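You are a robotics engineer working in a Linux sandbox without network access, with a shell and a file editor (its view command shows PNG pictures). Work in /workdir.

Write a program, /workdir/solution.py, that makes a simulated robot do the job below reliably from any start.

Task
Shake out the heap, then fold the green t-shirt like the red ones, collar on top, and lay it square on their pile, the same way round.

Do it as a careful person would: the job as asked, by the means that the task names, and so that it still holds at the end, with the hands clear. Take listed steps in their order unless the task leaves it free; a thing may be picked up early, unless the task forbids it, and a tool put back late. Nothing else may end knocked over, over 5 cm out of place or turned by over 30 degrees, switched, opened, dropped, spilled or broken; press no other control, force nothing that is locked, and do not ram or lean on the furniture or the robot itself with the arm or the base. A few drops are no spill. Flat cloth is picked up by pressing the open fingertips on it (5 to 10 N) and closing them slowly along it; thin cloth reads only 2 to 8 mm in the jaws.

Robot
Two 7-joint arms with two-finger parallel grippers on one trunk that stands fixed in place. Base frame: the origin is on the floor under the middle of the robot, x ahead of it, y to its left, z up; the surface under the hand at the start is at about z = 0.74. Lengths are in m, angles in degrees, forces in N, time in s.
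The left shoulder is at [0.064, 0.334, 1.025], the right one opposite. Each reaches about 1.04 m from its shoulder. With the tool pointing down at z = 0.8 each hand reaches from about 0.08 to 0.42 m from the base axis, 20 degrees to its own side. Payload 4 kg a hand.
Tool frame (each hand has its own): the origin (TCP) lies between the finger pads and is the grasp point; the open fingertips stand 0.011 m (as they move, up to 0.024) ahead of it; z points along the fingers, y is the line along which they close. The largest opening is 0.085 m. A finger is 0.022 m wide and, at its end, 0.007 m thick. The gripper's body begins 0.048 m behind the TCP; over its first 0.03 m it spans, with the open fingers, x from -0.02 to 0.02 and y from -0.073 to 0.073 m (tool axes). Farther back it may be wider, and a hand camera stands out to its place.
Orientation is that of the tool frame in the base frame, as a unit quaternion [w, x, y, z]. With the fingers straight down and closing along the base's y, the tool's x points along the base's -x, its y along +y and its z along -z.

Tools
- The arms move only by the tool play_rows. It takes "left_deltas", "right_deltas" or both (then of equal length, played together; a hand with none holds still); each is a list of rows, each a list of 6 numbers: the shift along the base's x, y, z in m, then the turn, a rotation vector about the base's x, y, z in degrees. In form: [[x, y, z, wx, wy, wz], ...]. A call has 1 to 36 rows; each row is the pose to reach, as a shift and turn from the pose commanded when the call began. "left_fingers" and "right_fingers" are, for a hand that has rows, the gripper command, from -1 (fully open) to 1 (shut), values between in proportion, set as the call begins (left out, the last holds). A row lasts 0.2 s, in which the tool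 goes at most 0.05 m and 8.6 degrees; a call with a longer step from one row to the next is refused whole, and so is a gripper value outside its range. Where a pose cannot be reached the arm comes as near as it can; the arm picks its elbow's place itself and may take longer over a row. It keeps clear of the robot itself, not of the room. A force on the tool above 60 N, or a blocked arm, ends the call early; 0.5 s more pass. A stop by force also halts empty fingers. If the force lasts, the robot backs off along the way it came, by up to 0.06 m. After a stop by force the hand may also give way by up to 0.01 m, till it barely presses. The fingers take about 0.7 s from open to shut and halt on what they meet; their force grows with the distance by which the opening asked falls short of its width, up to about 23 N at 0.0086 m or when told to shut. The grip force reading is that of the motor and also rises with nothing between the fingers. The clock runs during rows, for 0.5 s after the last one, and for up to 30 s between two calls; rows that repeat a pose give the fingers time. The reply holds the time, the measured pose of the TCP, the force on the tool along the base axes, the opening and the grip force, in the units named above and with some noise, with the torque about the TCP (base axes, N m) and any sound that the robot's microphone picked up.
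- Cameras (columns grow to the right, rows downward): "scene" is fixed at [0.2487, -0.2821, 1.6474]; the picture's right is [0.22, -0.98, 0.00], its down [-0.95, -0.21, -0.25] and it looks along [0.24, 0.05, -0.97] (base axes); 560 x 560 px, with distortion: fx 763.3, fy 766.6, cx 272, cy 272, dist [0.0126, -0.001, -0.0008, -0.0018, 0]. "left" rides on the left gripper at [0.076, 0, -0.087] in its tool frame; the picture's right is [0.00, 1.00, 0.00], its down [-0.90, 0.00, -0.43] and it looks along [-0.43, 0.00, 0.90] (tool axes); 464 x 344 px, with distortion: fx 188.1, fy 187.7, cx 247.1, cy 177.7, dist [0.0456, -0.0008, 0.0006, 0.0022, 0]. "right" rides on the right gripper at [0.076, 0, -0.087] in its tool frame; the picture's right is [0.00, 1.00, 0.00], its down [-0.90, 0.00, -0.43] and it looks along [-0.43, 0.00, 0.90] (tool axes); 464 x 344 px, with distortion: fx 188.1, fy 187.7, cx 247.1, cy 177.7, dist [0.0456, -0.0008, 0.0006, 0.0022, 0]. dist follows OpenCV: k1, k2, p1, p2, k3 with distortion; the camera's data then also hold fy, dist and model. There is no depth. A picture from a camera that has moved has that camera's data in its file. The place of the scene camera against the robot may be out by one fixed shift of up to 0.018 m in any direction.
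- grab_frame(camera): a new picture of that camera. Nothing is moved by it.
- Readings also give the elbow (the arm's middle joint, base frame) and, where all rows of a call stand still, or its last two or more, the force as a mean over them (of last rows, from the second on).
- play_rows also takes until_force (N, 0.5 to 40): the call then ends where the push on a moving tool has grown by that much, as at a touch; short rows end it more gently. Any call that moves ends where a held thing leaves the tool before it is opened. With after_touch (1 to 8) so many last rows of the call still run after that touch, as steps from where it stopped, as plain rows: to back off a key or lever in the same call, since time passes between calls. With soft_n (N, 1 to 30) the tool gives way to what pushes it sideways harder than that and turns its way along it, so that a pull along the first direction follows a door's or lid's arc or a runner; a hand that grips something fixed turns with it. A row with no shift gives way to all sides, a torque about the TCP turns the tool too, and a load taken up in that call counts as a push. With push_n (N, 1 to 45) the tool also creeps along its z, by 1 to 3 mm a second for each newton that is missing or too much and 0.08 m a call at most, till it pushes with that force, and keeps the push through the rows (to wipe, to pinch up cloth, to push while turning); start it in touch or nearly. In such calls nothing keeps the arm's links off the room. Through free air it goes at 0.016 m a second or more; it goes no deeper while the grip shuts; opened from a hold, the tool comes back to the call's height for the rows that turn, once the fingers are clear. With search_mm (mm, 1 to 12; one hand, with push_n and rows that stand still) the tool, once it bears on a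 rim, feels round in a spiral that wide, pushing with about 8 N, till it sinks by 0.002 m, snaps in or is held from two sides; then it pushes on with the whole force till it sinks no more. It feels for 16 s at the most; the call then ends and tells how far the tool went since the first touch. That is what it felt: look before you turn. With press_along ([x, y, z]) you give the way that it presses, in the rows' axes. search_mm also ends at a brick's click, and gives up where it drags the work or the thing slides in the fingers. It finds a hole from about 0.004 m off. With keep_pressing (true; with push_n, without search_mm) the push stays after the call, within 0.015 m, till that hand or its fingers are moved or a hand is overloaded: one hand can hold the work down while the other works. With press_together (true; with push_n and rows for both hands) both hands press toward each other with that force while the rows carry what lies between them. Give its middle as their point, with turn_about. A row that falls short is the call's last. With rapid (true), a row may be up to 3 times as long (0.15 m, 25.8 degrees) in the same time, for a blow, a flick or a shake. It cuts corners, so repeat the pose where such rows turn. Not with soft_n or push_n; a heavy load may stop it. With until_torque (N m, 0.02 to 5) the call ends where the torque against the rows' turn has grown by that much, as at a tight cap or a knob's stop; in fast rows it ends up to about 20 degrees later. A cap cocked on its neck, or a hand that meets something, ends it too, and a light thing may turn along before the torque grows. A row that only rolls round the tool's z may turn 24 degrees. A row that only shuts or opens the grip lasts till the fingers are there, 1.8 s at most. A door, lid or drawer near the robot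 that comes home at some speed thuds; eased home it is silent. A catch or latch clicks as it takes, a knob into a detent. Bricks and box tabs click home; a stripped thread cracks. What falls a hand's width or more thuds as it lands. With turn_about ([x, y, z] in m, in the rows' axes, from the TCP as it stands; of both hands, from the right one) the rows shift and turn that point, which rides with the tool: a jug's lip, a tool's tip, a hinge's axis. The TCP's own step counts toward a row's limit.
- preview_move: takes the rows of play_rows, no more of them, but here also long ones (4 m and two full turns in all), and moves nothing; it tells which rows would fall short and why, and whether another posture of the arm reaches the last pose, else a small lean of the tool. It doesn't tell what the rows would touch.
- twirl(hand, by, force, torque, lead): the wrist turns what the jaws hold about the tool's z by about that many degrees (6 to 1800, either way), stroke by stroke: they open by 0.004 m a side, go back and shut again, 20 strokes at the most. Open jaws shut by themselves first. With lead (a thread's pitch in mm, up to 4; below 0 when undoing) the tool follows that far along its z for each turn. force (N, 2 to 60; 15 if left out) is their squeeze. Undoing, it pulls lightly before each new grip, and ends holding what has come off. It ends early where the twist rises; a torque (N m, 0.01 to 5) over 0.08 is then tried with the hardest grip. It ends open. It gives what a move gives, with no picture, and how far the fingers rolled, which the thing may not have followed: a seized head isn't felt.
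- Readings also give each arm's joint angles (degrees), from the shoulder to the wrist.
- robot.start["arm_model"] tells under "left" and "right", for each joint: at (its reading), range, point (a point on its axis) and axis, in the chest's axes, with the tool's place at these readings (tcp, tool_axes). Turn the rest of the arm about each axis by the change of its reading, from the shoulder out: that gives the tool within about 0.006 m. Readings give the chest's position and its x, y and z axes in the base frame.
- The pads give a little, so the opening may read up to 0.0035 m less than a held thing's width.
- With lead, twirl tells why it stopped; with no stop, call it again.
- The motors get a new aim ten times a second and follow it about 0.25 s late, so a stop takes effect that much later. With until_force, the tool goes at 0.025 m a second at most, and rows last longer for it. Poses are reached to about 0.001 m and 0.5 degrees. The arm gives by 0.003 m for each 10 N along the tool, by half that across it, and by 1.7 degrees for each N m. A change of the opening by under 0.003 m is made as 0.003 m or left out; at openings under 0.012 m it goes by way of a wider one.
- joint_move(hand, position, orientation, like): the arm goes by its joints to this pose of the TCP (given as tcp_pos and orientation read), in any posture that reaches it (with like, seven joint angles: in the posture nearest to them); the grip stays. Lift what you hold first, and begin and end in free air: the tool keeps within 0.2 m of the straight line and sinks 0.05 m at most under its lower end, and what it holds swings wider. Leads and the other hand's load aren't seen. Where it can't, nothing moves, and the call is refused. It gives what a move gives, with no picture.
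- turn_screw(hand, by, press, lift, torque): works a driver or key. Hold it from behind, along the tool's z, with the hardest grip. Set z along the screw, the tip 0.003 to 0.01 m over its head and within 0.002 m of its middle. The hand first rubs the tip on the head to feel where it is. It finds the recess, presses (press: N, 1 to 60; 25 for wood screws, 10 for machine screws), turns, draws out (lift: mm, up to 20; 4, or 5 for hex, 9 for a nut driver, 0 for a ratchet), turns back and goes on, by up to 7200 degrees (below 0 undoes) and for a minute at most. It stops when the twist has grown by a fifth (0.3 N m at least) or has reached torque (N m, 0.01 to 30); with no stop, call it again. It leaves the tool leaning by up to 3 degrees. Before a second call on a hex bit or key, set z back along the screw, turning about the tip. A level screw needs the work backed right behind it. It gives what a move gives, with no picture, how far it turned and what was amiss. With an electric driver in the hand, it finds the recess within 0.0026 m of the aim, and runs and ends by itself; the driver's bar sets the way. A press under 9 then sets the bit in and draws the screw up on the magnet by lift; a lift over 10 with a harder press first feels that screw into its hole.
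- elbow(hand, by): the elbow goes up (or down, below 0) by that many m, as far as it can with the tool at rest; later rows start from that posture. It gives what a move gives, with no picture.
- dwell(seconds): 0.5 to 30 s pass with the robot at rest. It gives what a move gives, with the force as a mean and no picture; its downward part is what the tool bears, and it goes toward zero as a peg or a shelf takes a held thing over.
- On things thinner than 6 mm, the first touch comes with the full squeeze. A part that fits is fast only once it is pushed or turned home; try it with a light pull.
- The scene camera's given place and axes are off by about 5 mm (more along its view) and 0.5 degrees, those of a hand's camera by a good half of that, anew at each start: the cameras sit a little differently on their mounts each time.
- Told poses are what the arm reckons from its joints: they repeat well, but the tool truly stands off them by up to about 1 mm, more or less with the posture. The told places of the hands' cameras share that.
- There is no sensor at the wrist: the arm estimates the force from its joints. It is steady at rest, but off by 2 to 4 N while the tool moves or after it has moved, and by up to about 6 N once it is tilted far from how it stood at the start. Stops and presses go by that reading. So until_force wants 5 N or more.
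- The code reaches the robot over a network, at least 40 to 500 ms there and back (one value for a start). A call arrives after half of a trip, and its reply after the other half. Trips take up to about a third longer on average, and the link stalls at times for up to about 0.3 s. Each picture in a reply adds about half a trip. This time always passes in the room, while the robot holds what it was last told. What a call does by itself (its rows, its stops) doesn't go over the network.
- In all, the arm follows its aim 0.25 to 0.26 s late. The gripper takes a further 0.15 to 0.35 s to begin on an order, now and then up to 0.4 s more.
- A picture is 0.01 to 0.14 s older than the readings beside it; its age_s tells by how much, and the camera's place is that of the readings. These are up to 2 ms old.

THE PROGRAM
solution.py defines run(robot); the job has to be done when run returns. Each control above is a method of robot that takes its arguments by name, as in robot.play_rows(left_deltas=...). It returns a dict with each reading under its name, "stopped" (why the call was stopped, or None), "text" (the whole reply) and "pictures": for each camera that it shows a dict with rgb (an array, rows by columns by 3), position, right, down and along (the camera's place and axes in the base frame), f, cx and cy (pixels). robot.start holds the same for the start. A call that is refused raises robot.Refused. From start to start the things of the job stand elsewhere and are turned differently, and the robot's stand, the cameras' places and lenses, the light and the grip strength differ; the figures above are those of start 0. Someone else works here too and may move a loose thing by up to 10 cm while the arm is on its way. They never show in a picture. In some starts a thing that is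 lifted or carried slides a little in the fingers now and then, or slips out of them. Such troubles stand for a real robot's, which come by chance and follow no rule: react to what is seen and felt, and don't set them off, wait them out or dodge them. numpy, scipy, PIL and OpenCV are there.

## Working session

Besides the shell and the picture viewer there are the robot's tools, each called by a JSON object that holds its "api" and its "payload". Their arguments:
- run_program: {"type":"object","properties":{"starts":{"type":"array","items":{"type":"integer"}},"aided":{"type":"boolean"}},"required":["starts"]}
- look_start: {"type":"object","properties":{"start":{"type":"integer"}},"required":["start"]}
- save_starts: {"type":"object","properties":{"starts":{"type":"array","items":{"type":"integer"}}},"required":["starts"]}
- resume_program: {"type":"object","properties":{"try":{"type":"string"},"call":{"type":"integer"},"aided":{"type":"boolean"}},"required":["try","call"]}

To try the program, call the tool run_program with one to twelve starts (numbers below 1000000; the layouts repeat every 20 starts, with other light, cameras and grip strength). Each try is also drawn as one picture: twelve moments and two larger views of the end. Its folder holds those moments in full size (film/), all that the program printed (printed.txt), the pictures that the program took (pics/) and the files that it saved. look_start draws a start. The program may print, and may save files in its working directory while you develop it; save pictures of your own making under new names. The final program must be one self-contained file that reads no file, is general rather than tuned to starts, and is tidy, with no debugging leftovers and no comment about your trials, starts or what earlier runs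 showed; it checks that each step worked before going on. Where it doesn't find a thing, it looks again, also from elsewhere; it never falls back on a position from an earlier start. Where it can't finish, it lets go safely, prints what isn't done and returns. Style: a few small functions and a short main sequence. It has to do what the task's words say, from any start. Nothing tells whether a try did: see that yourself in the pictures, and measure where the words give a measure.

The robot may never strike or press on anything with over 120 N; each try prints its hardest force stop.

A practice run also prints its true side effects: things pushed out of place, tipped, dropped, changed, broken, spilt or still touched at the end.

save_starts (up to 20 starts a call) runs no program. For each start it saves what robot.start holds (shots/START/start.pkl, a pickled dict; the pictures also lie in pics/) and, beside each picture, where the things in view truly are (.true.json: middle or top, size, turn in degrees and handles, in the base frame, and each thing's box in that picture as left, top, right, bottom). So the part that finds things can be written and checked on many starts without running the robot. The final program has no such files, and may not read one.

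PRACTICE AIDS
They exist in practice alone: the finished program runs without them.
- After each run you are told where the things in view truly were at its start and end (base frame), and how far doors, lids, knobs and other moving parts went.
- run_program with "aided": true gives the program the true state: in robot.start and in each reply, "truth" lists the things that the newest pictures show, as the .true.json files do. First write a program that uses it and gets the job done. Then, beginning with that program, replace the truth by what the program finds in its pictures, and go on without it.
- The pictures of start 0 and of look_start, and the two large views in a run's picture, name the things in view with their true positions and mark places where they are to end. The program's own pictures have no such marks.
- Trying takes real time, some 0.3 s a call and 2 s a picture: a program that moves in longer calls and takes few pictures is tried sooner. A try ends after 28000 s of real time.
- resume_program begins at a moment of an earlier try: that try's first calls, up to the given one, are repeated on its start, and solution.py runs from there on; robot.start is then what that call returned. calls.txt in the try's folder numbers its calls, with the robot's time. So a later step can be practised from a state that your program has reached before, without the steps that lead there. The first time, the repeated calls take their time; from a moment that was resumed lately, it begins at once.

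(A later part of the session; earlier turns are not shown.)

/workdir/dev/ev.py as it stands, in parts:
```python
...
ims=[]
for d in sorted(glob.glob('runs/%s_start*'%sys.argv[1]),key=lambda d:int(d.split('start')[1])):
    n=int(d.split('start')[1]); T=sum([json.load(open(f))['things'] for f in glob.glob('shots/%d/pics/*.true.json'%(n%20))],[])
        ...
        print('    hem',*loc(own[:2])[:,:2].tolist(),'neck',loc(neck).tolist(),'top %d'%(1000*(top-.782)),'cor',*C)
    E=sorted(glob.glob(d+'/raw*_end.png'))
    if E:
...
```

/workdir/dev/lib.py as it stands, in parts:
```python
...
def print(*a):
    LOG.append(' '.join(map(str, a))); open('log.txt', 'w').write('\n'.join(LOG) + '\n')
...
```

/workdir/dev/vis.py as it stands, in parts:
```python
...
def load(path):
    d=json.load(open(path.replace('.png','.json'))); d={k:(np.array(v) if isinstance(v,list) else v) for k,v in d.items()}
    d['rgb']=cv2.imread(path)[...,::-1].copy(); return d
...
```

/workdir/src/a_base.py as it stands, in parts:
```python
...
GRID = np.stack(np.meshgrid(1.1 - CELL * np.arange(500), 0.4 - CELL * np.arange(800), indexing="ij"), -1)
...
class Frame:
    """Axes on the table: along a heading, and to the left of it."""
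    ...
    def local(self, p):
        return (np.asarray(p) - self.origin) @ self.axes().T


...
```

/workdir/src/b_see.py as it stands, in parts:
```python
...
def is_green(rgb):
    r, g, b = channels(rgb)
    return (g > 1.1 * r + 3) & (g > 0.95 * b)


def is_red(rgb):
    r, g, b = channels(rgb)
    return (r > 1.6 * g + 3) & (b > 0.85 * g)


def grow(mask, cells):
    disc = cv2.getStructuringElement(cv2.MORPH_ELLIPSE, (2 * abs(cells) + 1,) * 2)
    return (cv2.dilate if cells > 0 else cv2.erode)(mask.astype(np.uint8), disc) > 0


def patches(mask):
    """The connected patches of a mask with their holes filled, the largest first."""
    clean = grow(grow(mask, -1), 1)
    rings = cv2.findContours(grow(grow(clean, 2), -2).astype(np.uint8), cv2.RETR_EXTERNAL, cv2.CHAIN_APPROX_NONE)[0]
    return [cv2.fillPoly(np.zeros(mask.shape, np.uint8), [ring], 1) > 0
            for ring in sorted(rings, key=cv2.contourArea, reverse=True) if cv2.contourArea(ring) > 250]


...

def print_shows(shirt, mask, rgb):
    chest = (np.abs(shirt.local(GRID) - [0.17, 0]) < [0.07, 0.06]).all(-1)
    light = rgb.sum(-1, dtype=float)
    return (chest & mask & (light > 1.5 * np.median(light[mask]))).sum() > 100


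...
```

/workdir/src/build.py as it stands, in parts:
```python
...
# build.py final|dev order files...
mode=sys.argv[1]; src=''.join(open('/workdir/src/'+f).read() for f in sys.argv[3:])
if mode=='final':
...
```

```bash
cd /workdir; ls runs | tail -14; ls runs/023_start30 runs/023_start30/film | head -80; python - <<'E'
import json,glob,numpy as np
for n in range(20):
    T=sum([json.load(open(f))['things'] for f in glob.glob('shots/%d/pics/*.true.json'%n)],[])
    R=[t for t in T if 'red t-' in t['name'] and t['centre'][2]>0.76][0]
    G=[t for t in T if t['name'].startswith('green')][0]
    print(n,R['centre'],R['yaw'],R.get('size'),G['centre'],sorted({t['name'] for t in T}) if n<2 else '')
print(R);print(G)
E
```

```text
022_start2
022_start3
023_start24
023_start26
023_start29
023_start30
023_start31
023_start33
023_start34
023_start35
023_start36
023_start37
023_start38
023_start39
runs/023_start30:
calls.txt
film
film.png
log.txt
pics
printed.txt
raw01_survey.png
raw02_strip.png
raw03_survey.png
raw04_survey.png
raw05_survey.png
raw06_survey.png
raw07_pile.png
raw08_pile.png
raw09_end.png
raw10_end.png
raw11_end.png
solution.py
v01_survey.png
v02_strip.png
v03_survey.png
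v04_survey.png
v05_survey.png
v06_survey.png
v07_pile.png
v08_pile.png
v09_end.png
v10_end.png
v11_end.png

runs/023_start30/film:
00_0s.png
01_19s.png
02_36s.png
03_58s.png
04_75s.png
05_95s.png
06_106s.png
07_128s.png
08_156s.png
09_182s.png
10_201s.png
11_214s.png
0 [0.497, -0.013, 0.771] -83.0 [0.189, 0.229, 0.021] [0.492, -0.402, 0.77] ['folded red t-shirt', 'green t-shirt']
1 [0.429, 0.011, 0.771] -70.0 [0.189, 0.229, 0.021] [0.491, -0.403, 0.77] ['address label', 'folded red t-shirt', 'green t-shirt', 'label feeder']
2 [0.489, 0.053, 0.771] -90.0 [0.189, 0.229, 0.021] [0.559, -0.327, 0.77] 
3 [0.46, 0.074, 0.771] -97.0 [0.189, 0.229, 0.021] [0.491, -0.303, 0.77] 
4 [0.58, -0.047, 0.771] -62.0 [0.189, 0.229, 0.021] [0.609, -0.427, 0.77] 
5 [0.485, 0.101, 0.771] -75.0 [0.189, 0.229, 0.021] [0.559, -0.277, 0.77] 
6 [0.493, 0.029, 0.771] -65.0 [0.189, 0.229, 0.021] [0.609, -0.277, 0.77] 
7 [0.408, 0.059, 0.771] -96.0 [0.189, 0.229, 0.021] [0.491, -0.403, 0.77] 
8 [0.435, 0.06, 0.771] -100.0 [0.189, 0.229, 0.021] [0.492, -0.302, 0.77] 
9 [0.377, -0.014, 0.771] -65.0 [0.189, 0.229, 0.021] [0.509, -0.377, 0.77] 
10 [0.465, -0.105, 0.771] -99.0 [0.189, 0.229, 0.021] [0.509, -0.377, 0.77] 
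11 [0.419, -0.084, 0.771] -69.0 [0.189, 0.229, 0.021] [0.492, -0.402, 0.77] 
12 [0.522, 0.028, 0.771] -89.0 [0.189, 0.229, 0.021] [0.542, -0.352, 0.77] 
13 [0.406, 0.107, 0.771] -79.0 [0.189, 0.229, 0.021] [0.509, -0.327, 0.77] 
14 [0.447, -0.019, 0.771] -99.0 [0.189, 0.229, 0.021] [0.509, -0.377, 0.77] 
15 [0.388, -0.062, 0.771] -98.0 [0.189, 0.229, 0.021] [0.492, -0.402, 0.77] 
16 [0.513, -0.075, 0.771] -71.0 [0.189, 0.229, 0.021] [0.541, -0.453, 0.77] 
17 [0.419, -0.031, 0.771] -97.0 [0.189, 0.229, 0.021] [0.491, -0.353, 0.77] 
18 [0.43, -0.078, 0.771] -60.0 [0.189, 0.229, 0.021] [0.509, -0.377, 0.77] 
19 [0.438, -0.008, 0.771] -85.0 [0.189, 0.229, 0.021] [0.491, -0.403, 0.77] 
{'name': 'folded red t-shirt', 'centre': [0.438, -0.008, 0.771], 'size': [0.189, 0.229, 0.021], 'yaw': -85.0, 'tilt': 0, 'foot_top_z': [0.761, 0.782], 'box': [366, 170, 561, 369]}
{'name': 'green t-shirt', 'centre': [0.491, -0.403, 0.77], 'corners': [[0.396, -0.385, 0.743], [0.505, -0.491, 0.749], [0.599, -0.404, 0.751], [0.451, -0.289, 0.748]], 'top_z': 0.838, 'own_corners': [[0.562, -0.395, 0.742], [0.507, -0.401, 0.741], [0.455, -0.301, 0.741], [0.551, -0.478, 0.741]], 'lies_open': 0.2, 'neck': [0.405, -0.376, 0.744], 'box': [91, 341, 259, 550]}
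```

View /workdir/runs/023_start30/film.png

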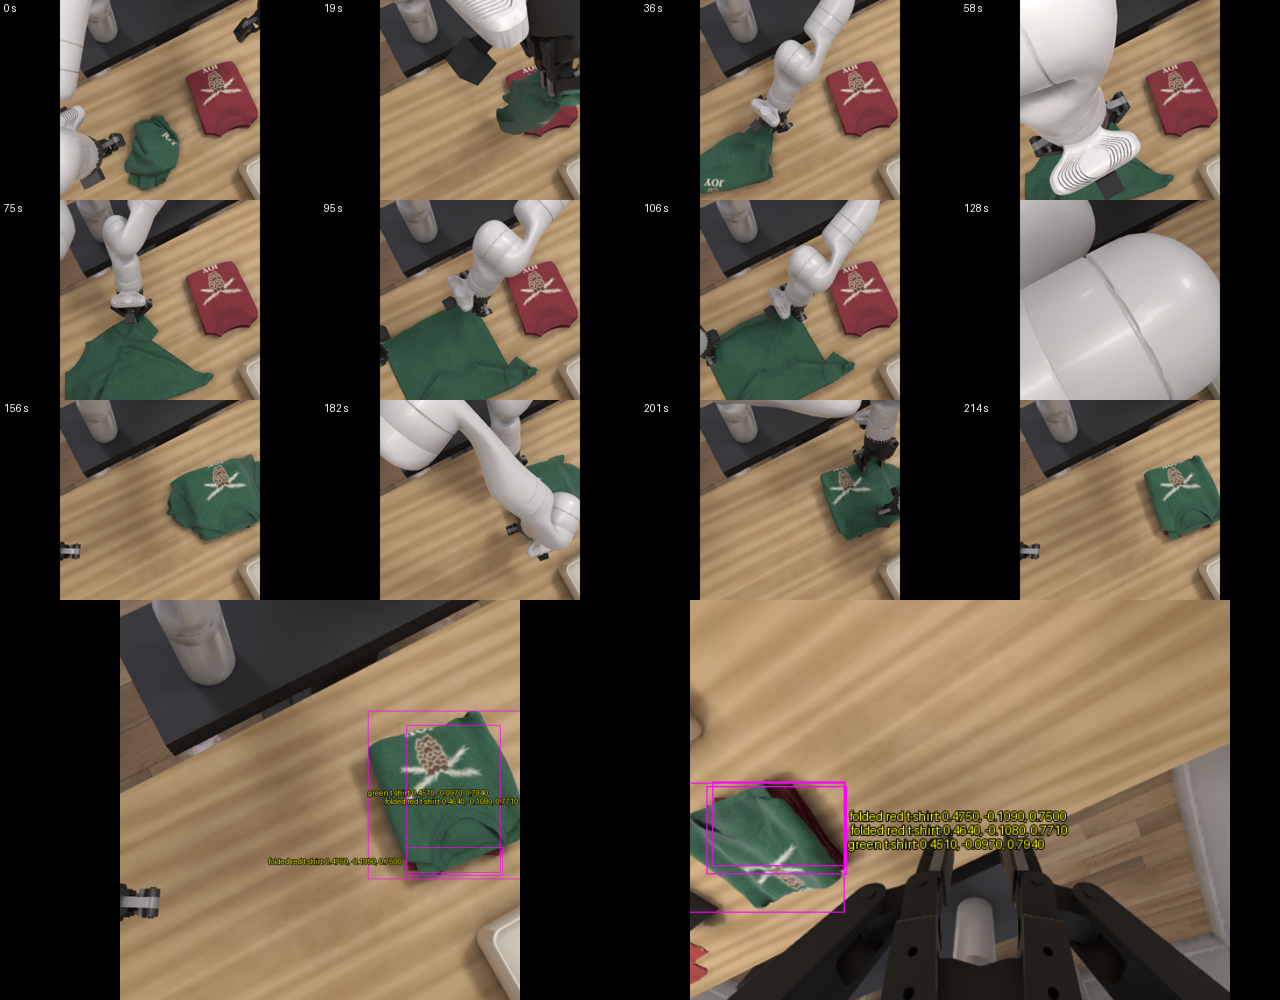

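```bash
cd /workdir; cat runs/023_start30/log.txt | cut -c1-260 | tail -45; python dev/ev.py 023
```

```text
fit m0.51 o0.01 a0.101 top 0.00 hem 0.81 up 0 spreads 0 [ 0.769 -0.469] 179
pressed t=100.7 real=727 | l [0.382, -0.328, 0.002, 91.0, 1.0, -12.0] gap 0.0365 F [-2.2, -0.4, 6.5] | r [0.368, -0.594, 0.002, 89.0, 0.0, -0.0] gap 0.0365 F [-1.1, 0.6, 7.1]
shut t=106.3 real=848 | l [0.383, -0.328, 0.003, 91.0, 0.0, -12.0] gap 0.0035 F [0.6, -1.6, 6.7] | r [0.368, -0.594, 0.003, 89.0, 0.0, -0.0] gap 0.0051 F [-1.2, 0.5, 6.4]
laid t=117.4 real=1156 | l [0.331, -0.305, 0.007, 104.0, 1.0, -3.0] gap 0.0035 F [1.2, -0.3, 0.5] | r [0.378, -0.567, 0.008, 102.0, 0.0, 0.0] gap 0.0045 F [-0.6, -0.4, 0.6]
view v05_survey.png t=123.2
   truth [[0.336, -0.305, 0.742], [0.368, -0.585, 0.743], [0.663, -0.553, 0.744], [0.561, -0.257, 0.741]] [0.725, -0.344, 0.742] 0.87 0.777 [[0.318, -0.291, 0.754], [0.363, -0.59, 0.749], [0.723, -0.529, 0.755], [0.643, -0.213, 0.745]]
view v06_survey.png t=125.1
   truth [[0.336, -0.305, 0.742], [0.368, -0.585, 0.743], [0.663, -0.553, 0.744], [0.561, -0.257, 0.741]] [0.725, -0.344, 0.742] 0.87 0.777 [[0.318, -0.291, 0.754], [0.363, -0.59, 0.749], [0.723, -0.529, 0.755], [0.643, -0.213, 0.745]]
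fit m0.66 o0.01 a0.128 top 0.92 hem 0.80 up 1 spreads 1 [ 0.743 -0.342] 194
view v07_pile.png t=128.1
   truth [[0.336, -0.305, 0.742], [0.368, -0.585, 0.743], [0.663, -0.553, 0.744], [0.561, -0.257, 0.741]] [0.725, -0.344, 0.742] 0.87 0.777 [[0.318, -0.291, 0.754], [0.363, -0.59, 0.749], [0.723, -0.529, 0.755], [0.643, -0.213, 0.745]]
pile [ 0.463 -0.1  ] -9.246116638183594 [0.209 0.18 ]
view v08_pile.png t=129.2
   truth [[0.336, -0.305, 0.742], [0.368, -0.585, 0.743], [0.663, -0.553, 0.744], [0.561, -0.257, 0.741]] [0.725, -0.344, 0.742] 0.87 0.777 [[0.318, -0.291, 0.754], [0.363, -0.59, 0.749], [0.723, -0.529, 0.755], [0.643, -0.213, 0.745]]
pile [ 0.462 -0.103] -9.68878173828125 [0.207 0.177]
pressed t=140.8 real=1284 | l [0.508, -0.289, 0.003, 106.0, 5.0, -17.0] gap 0.0368 F [-2.3, -0.1, 7.5] | r [0.564, -0.501, 0.001, 104.0, 0.0, -0.0] gap 0.0368 F [-2.2, 1.5, 7.5]
shut t=142.3 real=1306 | l [0.509, -0.291, 0.005, 106.0, 5.0, -17.0] gap 0.0032 F [-2.2, -0.8, 6.5] | r [0.564, -0.502, 0.003, 104.0, 0.0, 0.0] gap 0.0035 F [-1.0, 0.1, 6.4]
hung t=146.0 real=1345 | l [0.608, -0.004, 0.303, 81.0, 10.0, -6.0] gap 0.0032 F [-0.6, -0.5, -0.1] | r [0.572, -0.22, 0.306, 80.0, -0.0, 0.0] gap 0.0035 F [-0.9, -0.4, -1.0]
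  G hem [[94, 161, 58], [91, -124, 50]] slv [[133, -169, 142], [97, 170, 139]] neck [131, 15, 73] top 276 open 0.14 cor [[116, -173, 142], [169, -149, 152], [177, 173, 129], [94, 187, 190]]
  R ([4, -2, -11], 1) ([14, -3, -32], -2)
  reset left [ 65.8  27.3  38.   49.3 -18.7 101.  -26.7] [51.9, 25.6, 8.4, 48.5, -4.1, 99.3, -35.4]
  reset right [-75.8  32.7 -75.7  83.6  31.7  87.5 -28.7] [-54.5, 18.2, -32.3, 84.5, 10.1, 79.9, -8.2]
view v09_end.png t=161.6
   truth [[0.541, 0.013, 0.744], [0.534, -0.22, 0.742], [0.423, -0.258, 0.742], [0.465, 0.075, 0.741]] [0.556, -0.105, 0.787] 0.48 0.802 [[0.341, -0.225, 0.758], [0.548, -0.225, 0.756], [0.519, 0.082, 0.751], [0.441, 0.117, 0.748]]
  G hem [[59, 127, -38], [91, -104, -40]] slv [[-12, -160, -40], [-26, 176, -41]] neck [94, 14, 5] top 20 open 0.48 cor [[-98, -141, -24], [106, -106, -26], [26, 192, -31], [-57, 213, -34]]
  R ([4, -2, -11], 1) ([14, -3, -32], -2)
result [ -8.  63.  -4. 103.]
pressed t=172.1 real=1448 | l [0.377, -0.15, 0.044, -10.0, 18.0, -3.0] gap 0.0528 F [-1.9, 0.7, 6.7] | r [0.515, -0.173, 0.043, 170.0, -5.0, 1.0] gap 0.0518 F [-1.2, -0.1, 6.8]
shut t=177.7 real=1550 | l [0.378, -0.15, 0.047, -9.0, 19.0, -3.0] gap 0.0048 F [0.0, 1.5, 7.3] | r [0.515, -0.171, 0.046, 171.0, -5.0, 1.0] gap 0.0061 F [-0.1, 1.6, 6.3]
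up t=180.1 real=1581 | l [0.4, -0.001, 0.169, -10.0, 18.0, -3.0] gap 0.0048 F [-0.1, -0.7, -0.7] | r [0.539, -0.027, 0.171, 170.0, -6.0, 1.0] gap 0.0048 F [-2.0, 0.2, 0.2]
down t=182.4 real=1614 | l [0.37, -0.185, 0.057, -10.0, 18.0, -3.0] gap 0.0048 F [2.1, 1.8, 1.7] | r [0.508, -0.209, 0.056, 170.0, -6.0, 1.0] gap 0.0048 F [-2.3, 0.6, -0.6]
view v10_end.png t=188.9
   truth [[0.571, -0.01, 0.747], [0.544, -0.143, 0.783], [0.465, -0.085, 0.783], [0.467, 0.065, 0.741]] [0.545, -0.155, 0.789] 0.37 0.816 [[0.341, -0.19, 0.8], [0.558, -0.223, 0.786], [0.57, -0.008, 0.758], [0.377, 0.029, 0.785]]
  G hem [[92, 110, -35], [88, -26, 1]] slv [[0, 18, 1], [-23, 166, -41]] neck [91, -38, 7] top 34 open 0.37 cor [[-104, -106, 18], [115, -102, 4], [91, 112, -24], [-105, 116, 3]]
  R ([3, -5, -11], 1) ([14, -4, -32], -2)
result [-6. 22. -7. 72.]
pressed t=201.5 real=1719 | l [0.535, -0.055, 0.042, 170.0, -5.0, 0.0] gap 0.0525 F [-0.9, -1.1, 7.0] | r [0.397, -0.032, 0.046, 350.0, 18.0, -4.0] gap 0.0525 F [0.5, -0.5, 6.9]
shut t=203.7 real=1759 | l [0.535, -0.057, 0.045, 170.0, -5.0, 1.0] gap 0.0048 F [-0.3, -3.4, 6.6] | r [0.396, -0.032, 0.049, 350.0, 18.0, -3.0] gap 0.0061 F [-0.5, -1.4, 7.3]
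up t=205.4 real=1785 | l [0.509, -0.199, 0.169, 170.0, 1.0, -6.0] gap 0.0048 F [-1.0, -0.6, -0.4] | r [0.371, -0.178, 0.172, 350.0, 18.0, -3.0] gap 0.0061 F [-0.1, -0.9, 0.4]
down t=207.7 real=1818 | l [0.537, -0.037, 0.057, 170.0, -5.0, 1.0] gap 0.0048 F [-1.9, -1.7, 0.9] | r [0.4, -0.013, 0.057, 350.0, 18.0, -3.0] gap 0.0061 F [-0.4, -1.5, 1.5]
view v11_end.png t=213.6
   truth [[0.565, -0.077, 0.783], [0.546, -0.139, 0.783], [0.465, -0.083, 0.782], [0.451, -0.097, 0.792]] [0.553, -0.12, 0.795] 0.3 0.819 [[0.344, -0.177, 0.795], [0.559, -0.206, 0.782], [0.578, -0.027, 0.793], [0.373, 0.001, 0.803]]
  G hem [[98, 43, 1], [89, -22, 1]] slv [[0, 20, 0], [-11, 4, 10]] neck [93, -2, 13] top 37 open 0.3 cor [[-103, -93, 13], [113, -86, 0], [102, 94, 11], [-105, 87, 21]]
  R ([3, -5, -11], 1) ([14, -4, -32], -2)
result [-3.  6. -7.  9.]
24 gaps 3.7 3.1 4.3 4.3 res [ -8  66   2 115] [ 4 15 -4 66] [ 3  5 -7  1] fits 3 []
    hem [69, 29] [-29, -32] neck [103, -9, 7] top 41 cor [-116, -93] [-102, 90] [93, -85] [93, 73]
26 gaps 4.3 5.9 6.7 3.5 res [-15  60   6  90] [-15  22   0  64] [-9  9  4  4] fits 3 []
    hem [100, 24] [100, -16] neck [98, -13, 14] top 39 cor [-104, -91] [-96, 95] [115, -78] [114, 88]
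29 gaps 6.0 5.3 4.5 4.0 res [-12  66  -1 101] [-11  21  -2  75] [-4  2  0  5] fits 4 []
    hem [97, 26] [109, -31] neck [94, -1, 14] top 40 cor [-108, -90] [-107, 75] [114, -85] [106, 94]
30 gaps 4.8 4.8 4.8 6.1 res [ -8  63  -4 103] [-6 22 -7 72] [-3  6 -7  9] fits 4 []
    hem [94, 43] [85, -21] neck [89, -1, 13] top 36 cor [-108, -90] [-107, 90] [109, -85] [99, 95]
31 gaps 4.9 6.7 4.3 4.3 res [ -9  54   1 100] [-7 23  1 55] [-2  3  0 12] fits 3 []
    hem [90, 41] [93, -12] neck [103, -7, 14] top 32 cor [-109, -82] [-100, 100] [101, -85] [102, 97]
33 gaps 4.8 5.5 6.4 4.4 res [-12  68   5  84] [-12  25   6  53] [-6  9  7  4] fits 3 []
    hem [93, 31] [96, -18] neck [109, -17, 10] top 32 cor [-103, -97] [-99, 84] [103, -97] [97, 88]
34 gaps 6.4 6.8 4.4 5.6 res [ -5  59  -6 103] [-4 17 -7 65] [ 1 -1 -5 11] fits 4 []
    hem [101, 43] [98, -16] neck [101, 3, 14] top 35 cor [-111, -79] [-102, 100] [104, -84] [104, 97]
35 gaps 6.7 4.3 5.6 4.8 res [-10  57  -5  85] [-6 19 -4 58] [-1  2 -5  6] fits 4 []
    hem [80, 39] [92, -16] neck [95, -1, 8] top 34 cor [-110, -87] [-117, 85] [100, -83] [74, 99]
36 gaps 4.4 6.4 4.4 4.8 res [-12  67   0 102] [-11  20  -4  72] [-7 -1 -4  6] fits 10 []
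    hem [83, 29] [81, -6] neck [99, 6, 7] top 44 cor [-99, -77] [-104, 89] [85, -88] [104, 93]
37 gaps 6.8 4.4 4.4 4.4 res [-17  56   6  89] [-19  21   8  66] [-17   9   6   1] fits 4 []
    hem [99, 24] [111, -11] neck [107, -6, 12] top 32 cor [-89, -94] [-95, 86] [126, -80] [112, 91]
38 gaps 7.1 6.0 5.2 5.2 res [-15  54  -2  89] [-13  21   0  50] [-8  3  2  7] fits 4 []
    hem [99, 41] [106, -28] neck [103, 10, 7] top 37 cor [-104, -83] [-105, 87] [110, -84] [103, 91]
39 gaps 6.0 5.3 6.8 4.1 res [-18  60   9  92] [-14  19   9  73] [-12   4   1   6] fits 4 []
    hem [108, 56] [86, -35] neck [108, 4, 4] top 31 cor [-100, -82] [-94, 94] [103, -95] [104, 97]
```

View /tmp/a.png

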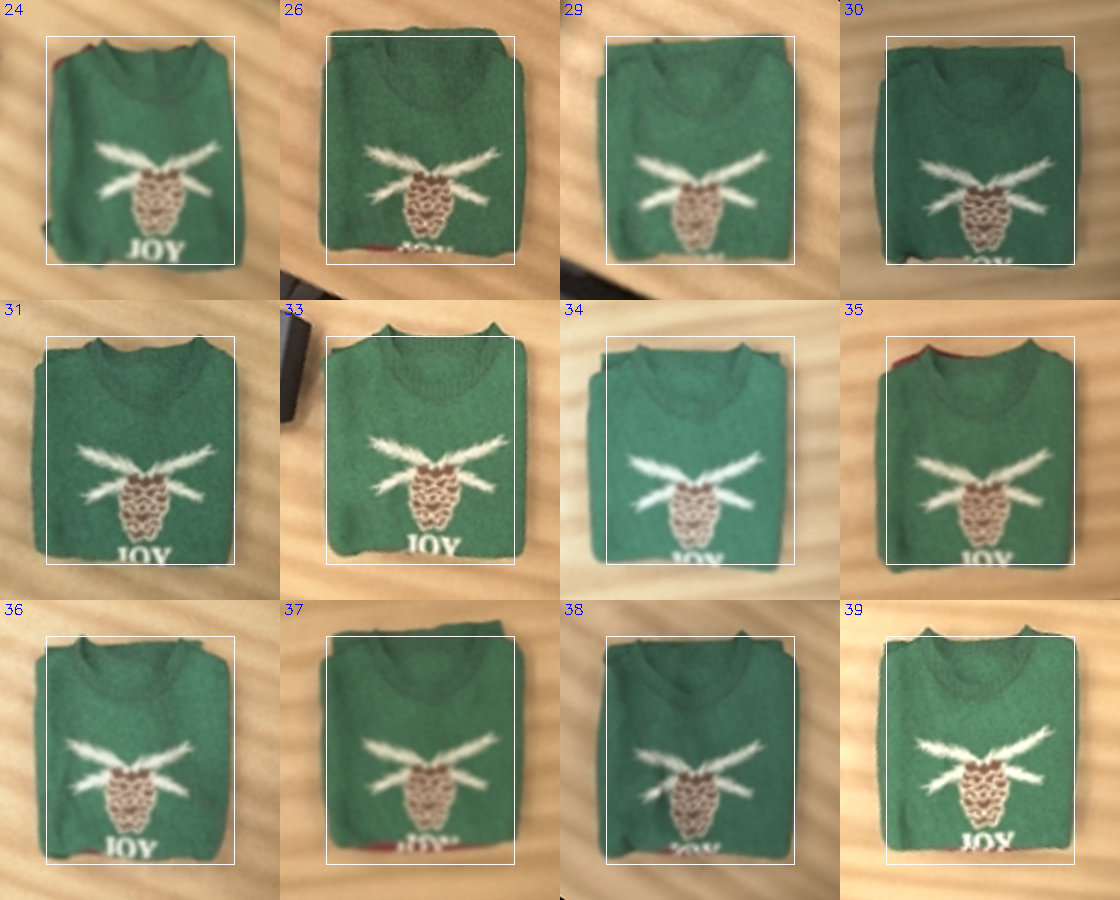

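```bash
cd /workdir/src; mkdir -p old023; cp a_base.py b_see.py c_act.py d_fold.py z_dbg.py old023/
python - <<'E'
import re
def sub(f,a,b):
    s=open(f).read(); assert s.count(a)==1,(f,a,s.count(a)); open(f,'w').write(s.replace(a,b))
sub('b_see.py','''def print_shows(shirt, mask, rgb):
    chest = (np.abs(shirt.local(GRID) - [0.17, 0]) < [0.07, 0.06]).all(-1)
    light = rgb.sum(-1, dtype=float)
    return (chest & mask & (light > 1.5 * np.median(light[mask]))).sum() > 100
''','''def pale_spots(mask, rgb):
    light = rgb.sum(-1, dtype=float)
    return GRID[mask & (light > 1.5 * np.median(light[mask]))]


def print_shows(shirt, mask, rgb):
    return (np.abs(shirt.local(pale_spots(mask, rgb)) - [0.17, 0]) < [0.07, 0.06]).all(-1).sum() > 100
''')
E
cat > ../dev/tneat.py <<'E'
import sys,glob,re,cv2,numpy as np
np.set_printoptions(suppress=True)
g={}; exec(''.join(l for f in ('a_base.py','b_see.py') for l in open('/workdir/src/'+f) if '#dbg' not in l),g); globals().update({k:v for k,v in g.items() if k[0]!='_'})
FOLDED=np.array([.229,.189]); mm=lambda v:(1000*np.array(v)).round().astype(int).tolist()
for d in sum([sorted(glob.glob('runs/%s_start*'%r)) for r in sys.argv[1:]],[]):
    E=sorted(glob.glob(d+'/raw*_end.png'))
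    if not E: continue
    p=[l for l in open(d+'/log.txt') if l.startswith('pile [')][-1]; v=[float(x) for x in re.findall(r'-?\d+\.\d*',p)]
    pile=Frame(v[:2],v[2]); out=[]
    for f in E[-3:]:
        rgb=cv2.imread(f)[...,::-1]; mask=patches(is_green(rgb))[0]; mask=patches(grow(grow(mask,10),-10))[0]; cloth=pile.local(GRID[mask])
        chest=pile.local(pale_spots(grow(mask,-5),rgb))
        bare=any((m & grow(mask, 3)).any() and (m & ~grow(mask, 12)).any() for m in patches(is_red(rgb)))
        out.append('(%d %s%s)'%(len(chest),mm(np.median(chest,0)) if len(chest) else '',' BARE'*bare))
    low,high=np.percentile(cloth,[5,95],axis=0); mid,size=(low+high)/2,(high-low)/.9
    st=np.r_[mid-cloth.min(0),cloth.max(0)-mid]-np.tile(size/2,2)
    print(d[5:],'size',mm(np.ptp(cloth,axis=0)-FOLDED),'body',mm(size-FOLDED),'stick',mm(st),'mid',mm(mid),*out)
E
cd ..; python dev/tneat.py 020 021 022 023
```

```text
Traceback (most recent call last):
  File "/workdir/dev/tneat.py", line 8, in <module>
    p=[l for l in open(d+'/log.txt') if l.startswith('pile [')][-1]; v=[float(x) for x in re.findall(r'-?\d+\.\d*',p)]
      ~~~~~~~~~~~~~~~~~~~~~~~~~~~~~~~~~~~~~~~~~~~~~~~~~~~~~~~~~^^^^
IndexError: list index out of range
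```

```bash
cd /workdir; python dev/tneat.py 023; python dev/tneat.py 019; python dev/tneat.py 018;  python dev/tneat.py 022; python dev/tneat.py 021
```

```text
023_start24 size [-4, 7] body [-19, -6] stick [6, 6, 9, 7] mid [-6, -3] (1108 [-30, 8]) (309 [-7, -19]) (1279 [-36, -13])
023_start26 size [-4, 13] body [-16, 6] stick [8, 4, 4, 3] mid [8, -2] (1069 [-38, 19]) (187 [-13, 1]) (1025 [-40, -9])
023_start29 size [-4, 7] body [-16, 1] stick [6, 2, 6, 5] mid [2, 1] (372 [-16, 40]) (344 [-18, -9]) (378 [-21, -24])
023_start30 size [-10, 14] body [-19, 6] stick [6, 3, 3, 5] mid [-1, 1] (1050 [-44, 14]) (1052 [-48, -43]) (1081 [-47, -10])
023_start31 size [-2, 14] body [-18, 9] stick [6, 3, 10, 3] mid [-1, 5] (1068 [-32, 17]) (979 [-35, -42]) (1083 [-35, -3])
023_start33 size [1, 13] body [-17, 7] stick [7, 1, 12, 4] mid [4, -4] (1045 [-27, 12]) (191 [-2, -6]) (1013 [-29, -12])
023_start34 size [-4, 10] body [-20, 4] stick [8, 2, 7, 4] mid [-3, 5] (1088 [-41, 20]) (1001 [-43, -37]) (1067 [-43, -2])
023_start35 size [-5, 8] body [-23, 4] stick [6, 2, 12, 2] mid [-5, 2] (1109 [-39, 17]) (210 [-15, 1]) (362 [-14, 23])
023_start36 size [-11, 5] body [-22, -1] stick [5, 3, 6, 3] mid [1, 4] (1065 [-31, 24]) (788 [-30, -28]) (1064 [-31, 9])
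023_start37 size [-10, 10] body [-21, 5] stick [4, 3, 6, 2] mid [11, -4] (373 [-7, 44]) (206 [-7, -1]) (384 [-7, 15])
023_start38 size [-6, 10] body [-22, 3] stick [7, 3, 9, 3] mid [4, 1] (1074 [-36, 19]) (382 [-12, -16]) (961 [-34, 0])
023_start39 size [-11, 10] body [-24, 4] stick [5, 3, 8, 3] mid [5, 1] (1048 [-25, 14]) (909 [-27, -40]) (992 [-28, -6])
018_start0 size [10, 8] body [-9, 2] stick [5, 3, 14, 3] mid [-7, 0] (1182 [-32, 13]) (1061 [-36, -22]) (1241 [-36, -2])
018_start1 size [-16, 9] body [-27, 3] stick [7, 4, 4, 2] mid [-2, 0] (387 [-9, 40]) (373 [-10, -44]) (386 [-12, 33])
018_start12 size [7, 51] body [-11, 27] stick [5, 9, 13, 15] mid [13, -4] (1219 [-21, -1])
018_start13 size [-6, 12] body [-24, 0] stick [9, 4, 10, 8] mid [-2, -5] (1221 [-37, 6]) (957 [-39, -32]) (971 [-39, -11])
018_start2 size [5, 47] body [-9, 24] stick [3, 11, 11, 11] mid [9, -6] (1299 [-14, -8])
018_start3 size [2, 4] body [-21, -3] stick [9, 4, 14, 3] mid [-7, -3] (383 [-8, 52]) (972 [-36, -16]) (1003 [-38, 0])
018_start4 size [4, 55] body [-13, 32] stick [4, 10, 12, 13] mid [6, 1] (1211 [-11, -2])
018_start5 size [-1, 15] body [-15, 3] stick [4, 6, 10, 7] mid [-3, 1] (1158 [-30, 16]) (1021 [-32, -23]) (972 [-34, -3])
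018_start7 size [0, 6] body [-20, -10] stick [7, 14, 13, 3] mid [0, 5] (1197 [-27, 5]) (1134 [-37, -23]) (1164 [-33, 6])
018_start8 size [1, 64] body [-15, 24] stick [4, 13, 11, 27] mid [6, 18] (1363 [-28, 7])
018_start9 size [4, 0] body [-19, -2] stick [9, 1, 14, 1] mid [3, 0] (362 [-13, 41]) (342 [-8, 15]) (373 [-6, -15])Traceback (most recent call last):
  File "/workdir/dev/tneat.py", line 8, in <module>
    p=[l for l in open(d+'/log.txt') if l.startswith('pile [')][-1]; v=[float(x) for x in re.findall(r'-?\d+\.\d*',p)]
      ~~~~~~~~~~~~~~~~~~~~~~~~~~~~~~~~~~~~~~~~~~~~~~~~~~~~~~~~~^^^^
IndexError: list index out of range
```

```bash
cd /workdir; sed -i 's/grow(grow(mask,10),-10)/grow(grow(mask,20),-20)/' dev/tneat.py; python dev/tneat.py 023 018
```

```text
023_start24 size [-4, 7] body [-18, -6] stick [6, 6, 9, 7] mid [-6, -3] (1123 [-31, 8]) (617 [-19, -36]) (1299 [-37, -12])
023_start26 size [-4, 13] body [-16, 6] stick [8, 4, 4, 3] mid [8, -2] (1070 [-38, 19]) (258 [-16, -4]) (1028 [-40, -9])
023_start29 size [-4, 7] body [-17, 0] stick [6, 3, 7, 5] mid [1, 1] (1186 [-42, 14]) (1072 [-44, -38]) (1011 [-44, 1])
023_start30 size [-10, 14] body [-19, 6] stick [6, 3, 3, 5] mid [-1, 1] (1072 [-44, 14]) (1051 [-48, -43]) (1081 [-47, -10])
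023_start31 size [-2, 14] body [-18, 9] stick [6, 3, 10, 3] mid [-1, 5] (1072 [-32, 17]) (980 [-35, -42]) (1095 [-35, -3])
023_start33 size [1, 13] body [-17, 7] stick [6, 1, 12, 4] mid [4, -4] (1066 [-27, 12]) (259 [-6, -11]) (1032 [-30, -12])
023_start34 size [-4, 10] body [-19, 4] stick [8, 2, 7, 4] mid [-3, 5] (1090 [-41, 20]) (1001 [-43, -37]) (1068 [-43, -2])
023_start35 size [-5, 8] body [-24, 2] stick [6, 3, 13, 3] mid [-5, 2] (1113 [-39, 17]) (263 [-17, -3]) (1107 [-41, -5])
023_start36 size [-11, 5] body [-21, -1] stick [5, 3, 5, 3] mid [1, 4] (1066 [-31, 24]) (791 [-30, -28]) (1086 [-31, 8])
023_start37 size [-10, 10] body [-22, 4] stick [5, 4, 7, 3] mid [10, -4] (1197 [-34, 15]) (272 [-10, -6]) (1137 [-33, -10])
023_start38 size [-6, 10] body [-21, 3] stick [6, 3, 9, 3] mid [4, 1] (1075 [-36, 19]) (1045 [-38, -33]) (962 [-34, 0])
023_start39 size [-11, 10] body [-24, 4] stick [4, 3, 8, 3] mid [5, 1] (1059 [-26, 13]) (915 [-27, -40]) (1003 [-28, -6])
018_start0 size [10, 8] body [-8, 2] stick [5, 3, 14, 3] mid [-7, 0] (1192 [-32, 13]) (1075 [-37, -21]) (1242 [-36, -2])
018_start1 size [-16, 9] body [-28, 1] stick [7, 5, 5, 3] mid [-2, 0] (1193 [-35, 19]) (1076 [-36, -20]) (1197 [-39, 8])
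018_start12 size [7, 51] body [-11, 27] stick [5, 9, 13, 15] mid [13, -4] (1219 [-21, -1])
018_start13 size [-6, 12] body [-24, 0] stick [8, 4, 9, 8] mid [-2, -5] (1230 [-37, 6]) (957 [-39, -32]) (974 [-39, -11])
018_start2 size [5, 47] body [-9, 24] stick [3, 11, 11, 11] mid [9, -6] (1299 [-14, -8])
018_start3 size [2, 4] body [-19, -3] stick [7, 4, 14, 3] mid [-8, -3] (1152 [-33, 22]) (985 [-37, -16]) (1030 [-39, -1])
018_start4 size [4, 55] body [-13, 33] stick [4, 10, 12, 13] mid [7, 1] (1211 [-11, -2])
018_start5 size [-1, 15] body [-15, 3] stick [4, 6, 10, 7] mid [-3, 1] (1167 [-30, 16]) (1038 [-32, -23]) (990 [-34, -3])
018_start7 size [0, 6] body [-19, -10] stick [7, 13, 13, 3] mid [0, 5] (1212 [-28, 4]) (1152 [-37, -23]) (1179 [-33, 6])
018_start8 size [1, 64] body [-15, 24] stick [4, 13, 11, 27] mid [6, 18] (1366 [-28, 7])
018_start9 size [4, 0] body [-21, -4] stick [9, 2, 15, 2] mid [3, 0] (1103 [-38, 19]) (1034 [-35, -14]) (941 [-27, 16])
```

```bash
cd /workdir; cat > /tmp/x.py <<'E'
import sys,glob,re,cv2,numpy as np
g={}; exec(''.join(l for f in ('a_base.py','b_see.py') for l in open('/workdir/src/'+f) if '#dbg' not in l),g); globals().update({k:v for k,v in g.items() if k[0]!='_'})
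ims=[]
for n in (26,33,37,24):
    f=sorted(glob.glob('runs/023_start%d/raw*_end.png'%n))[-2]
    im=cv2.imread(f); rgb=im[...,::-1]; m0=patches(is_green(rgb))[0]; mask=patches(grow(grow(m0,20),-20))[0]
    i,j=np.array(np.nonzero(m0)).mean(1).astype(int)
    a=im.copy(); a[mask&~grow(mask,-1)]=(255,0,0); a[m0&~grow(m0,-1)]=(0,0,255)
    ims.append(cv2.resize(a[i-90:i+90,j-90:j+90],None,fx=2,fy=2))
cv2.imwrite('/tmp/a.png',np.hstack(ims))
E
python /tmp/x.py
```

```text
(no output)
```

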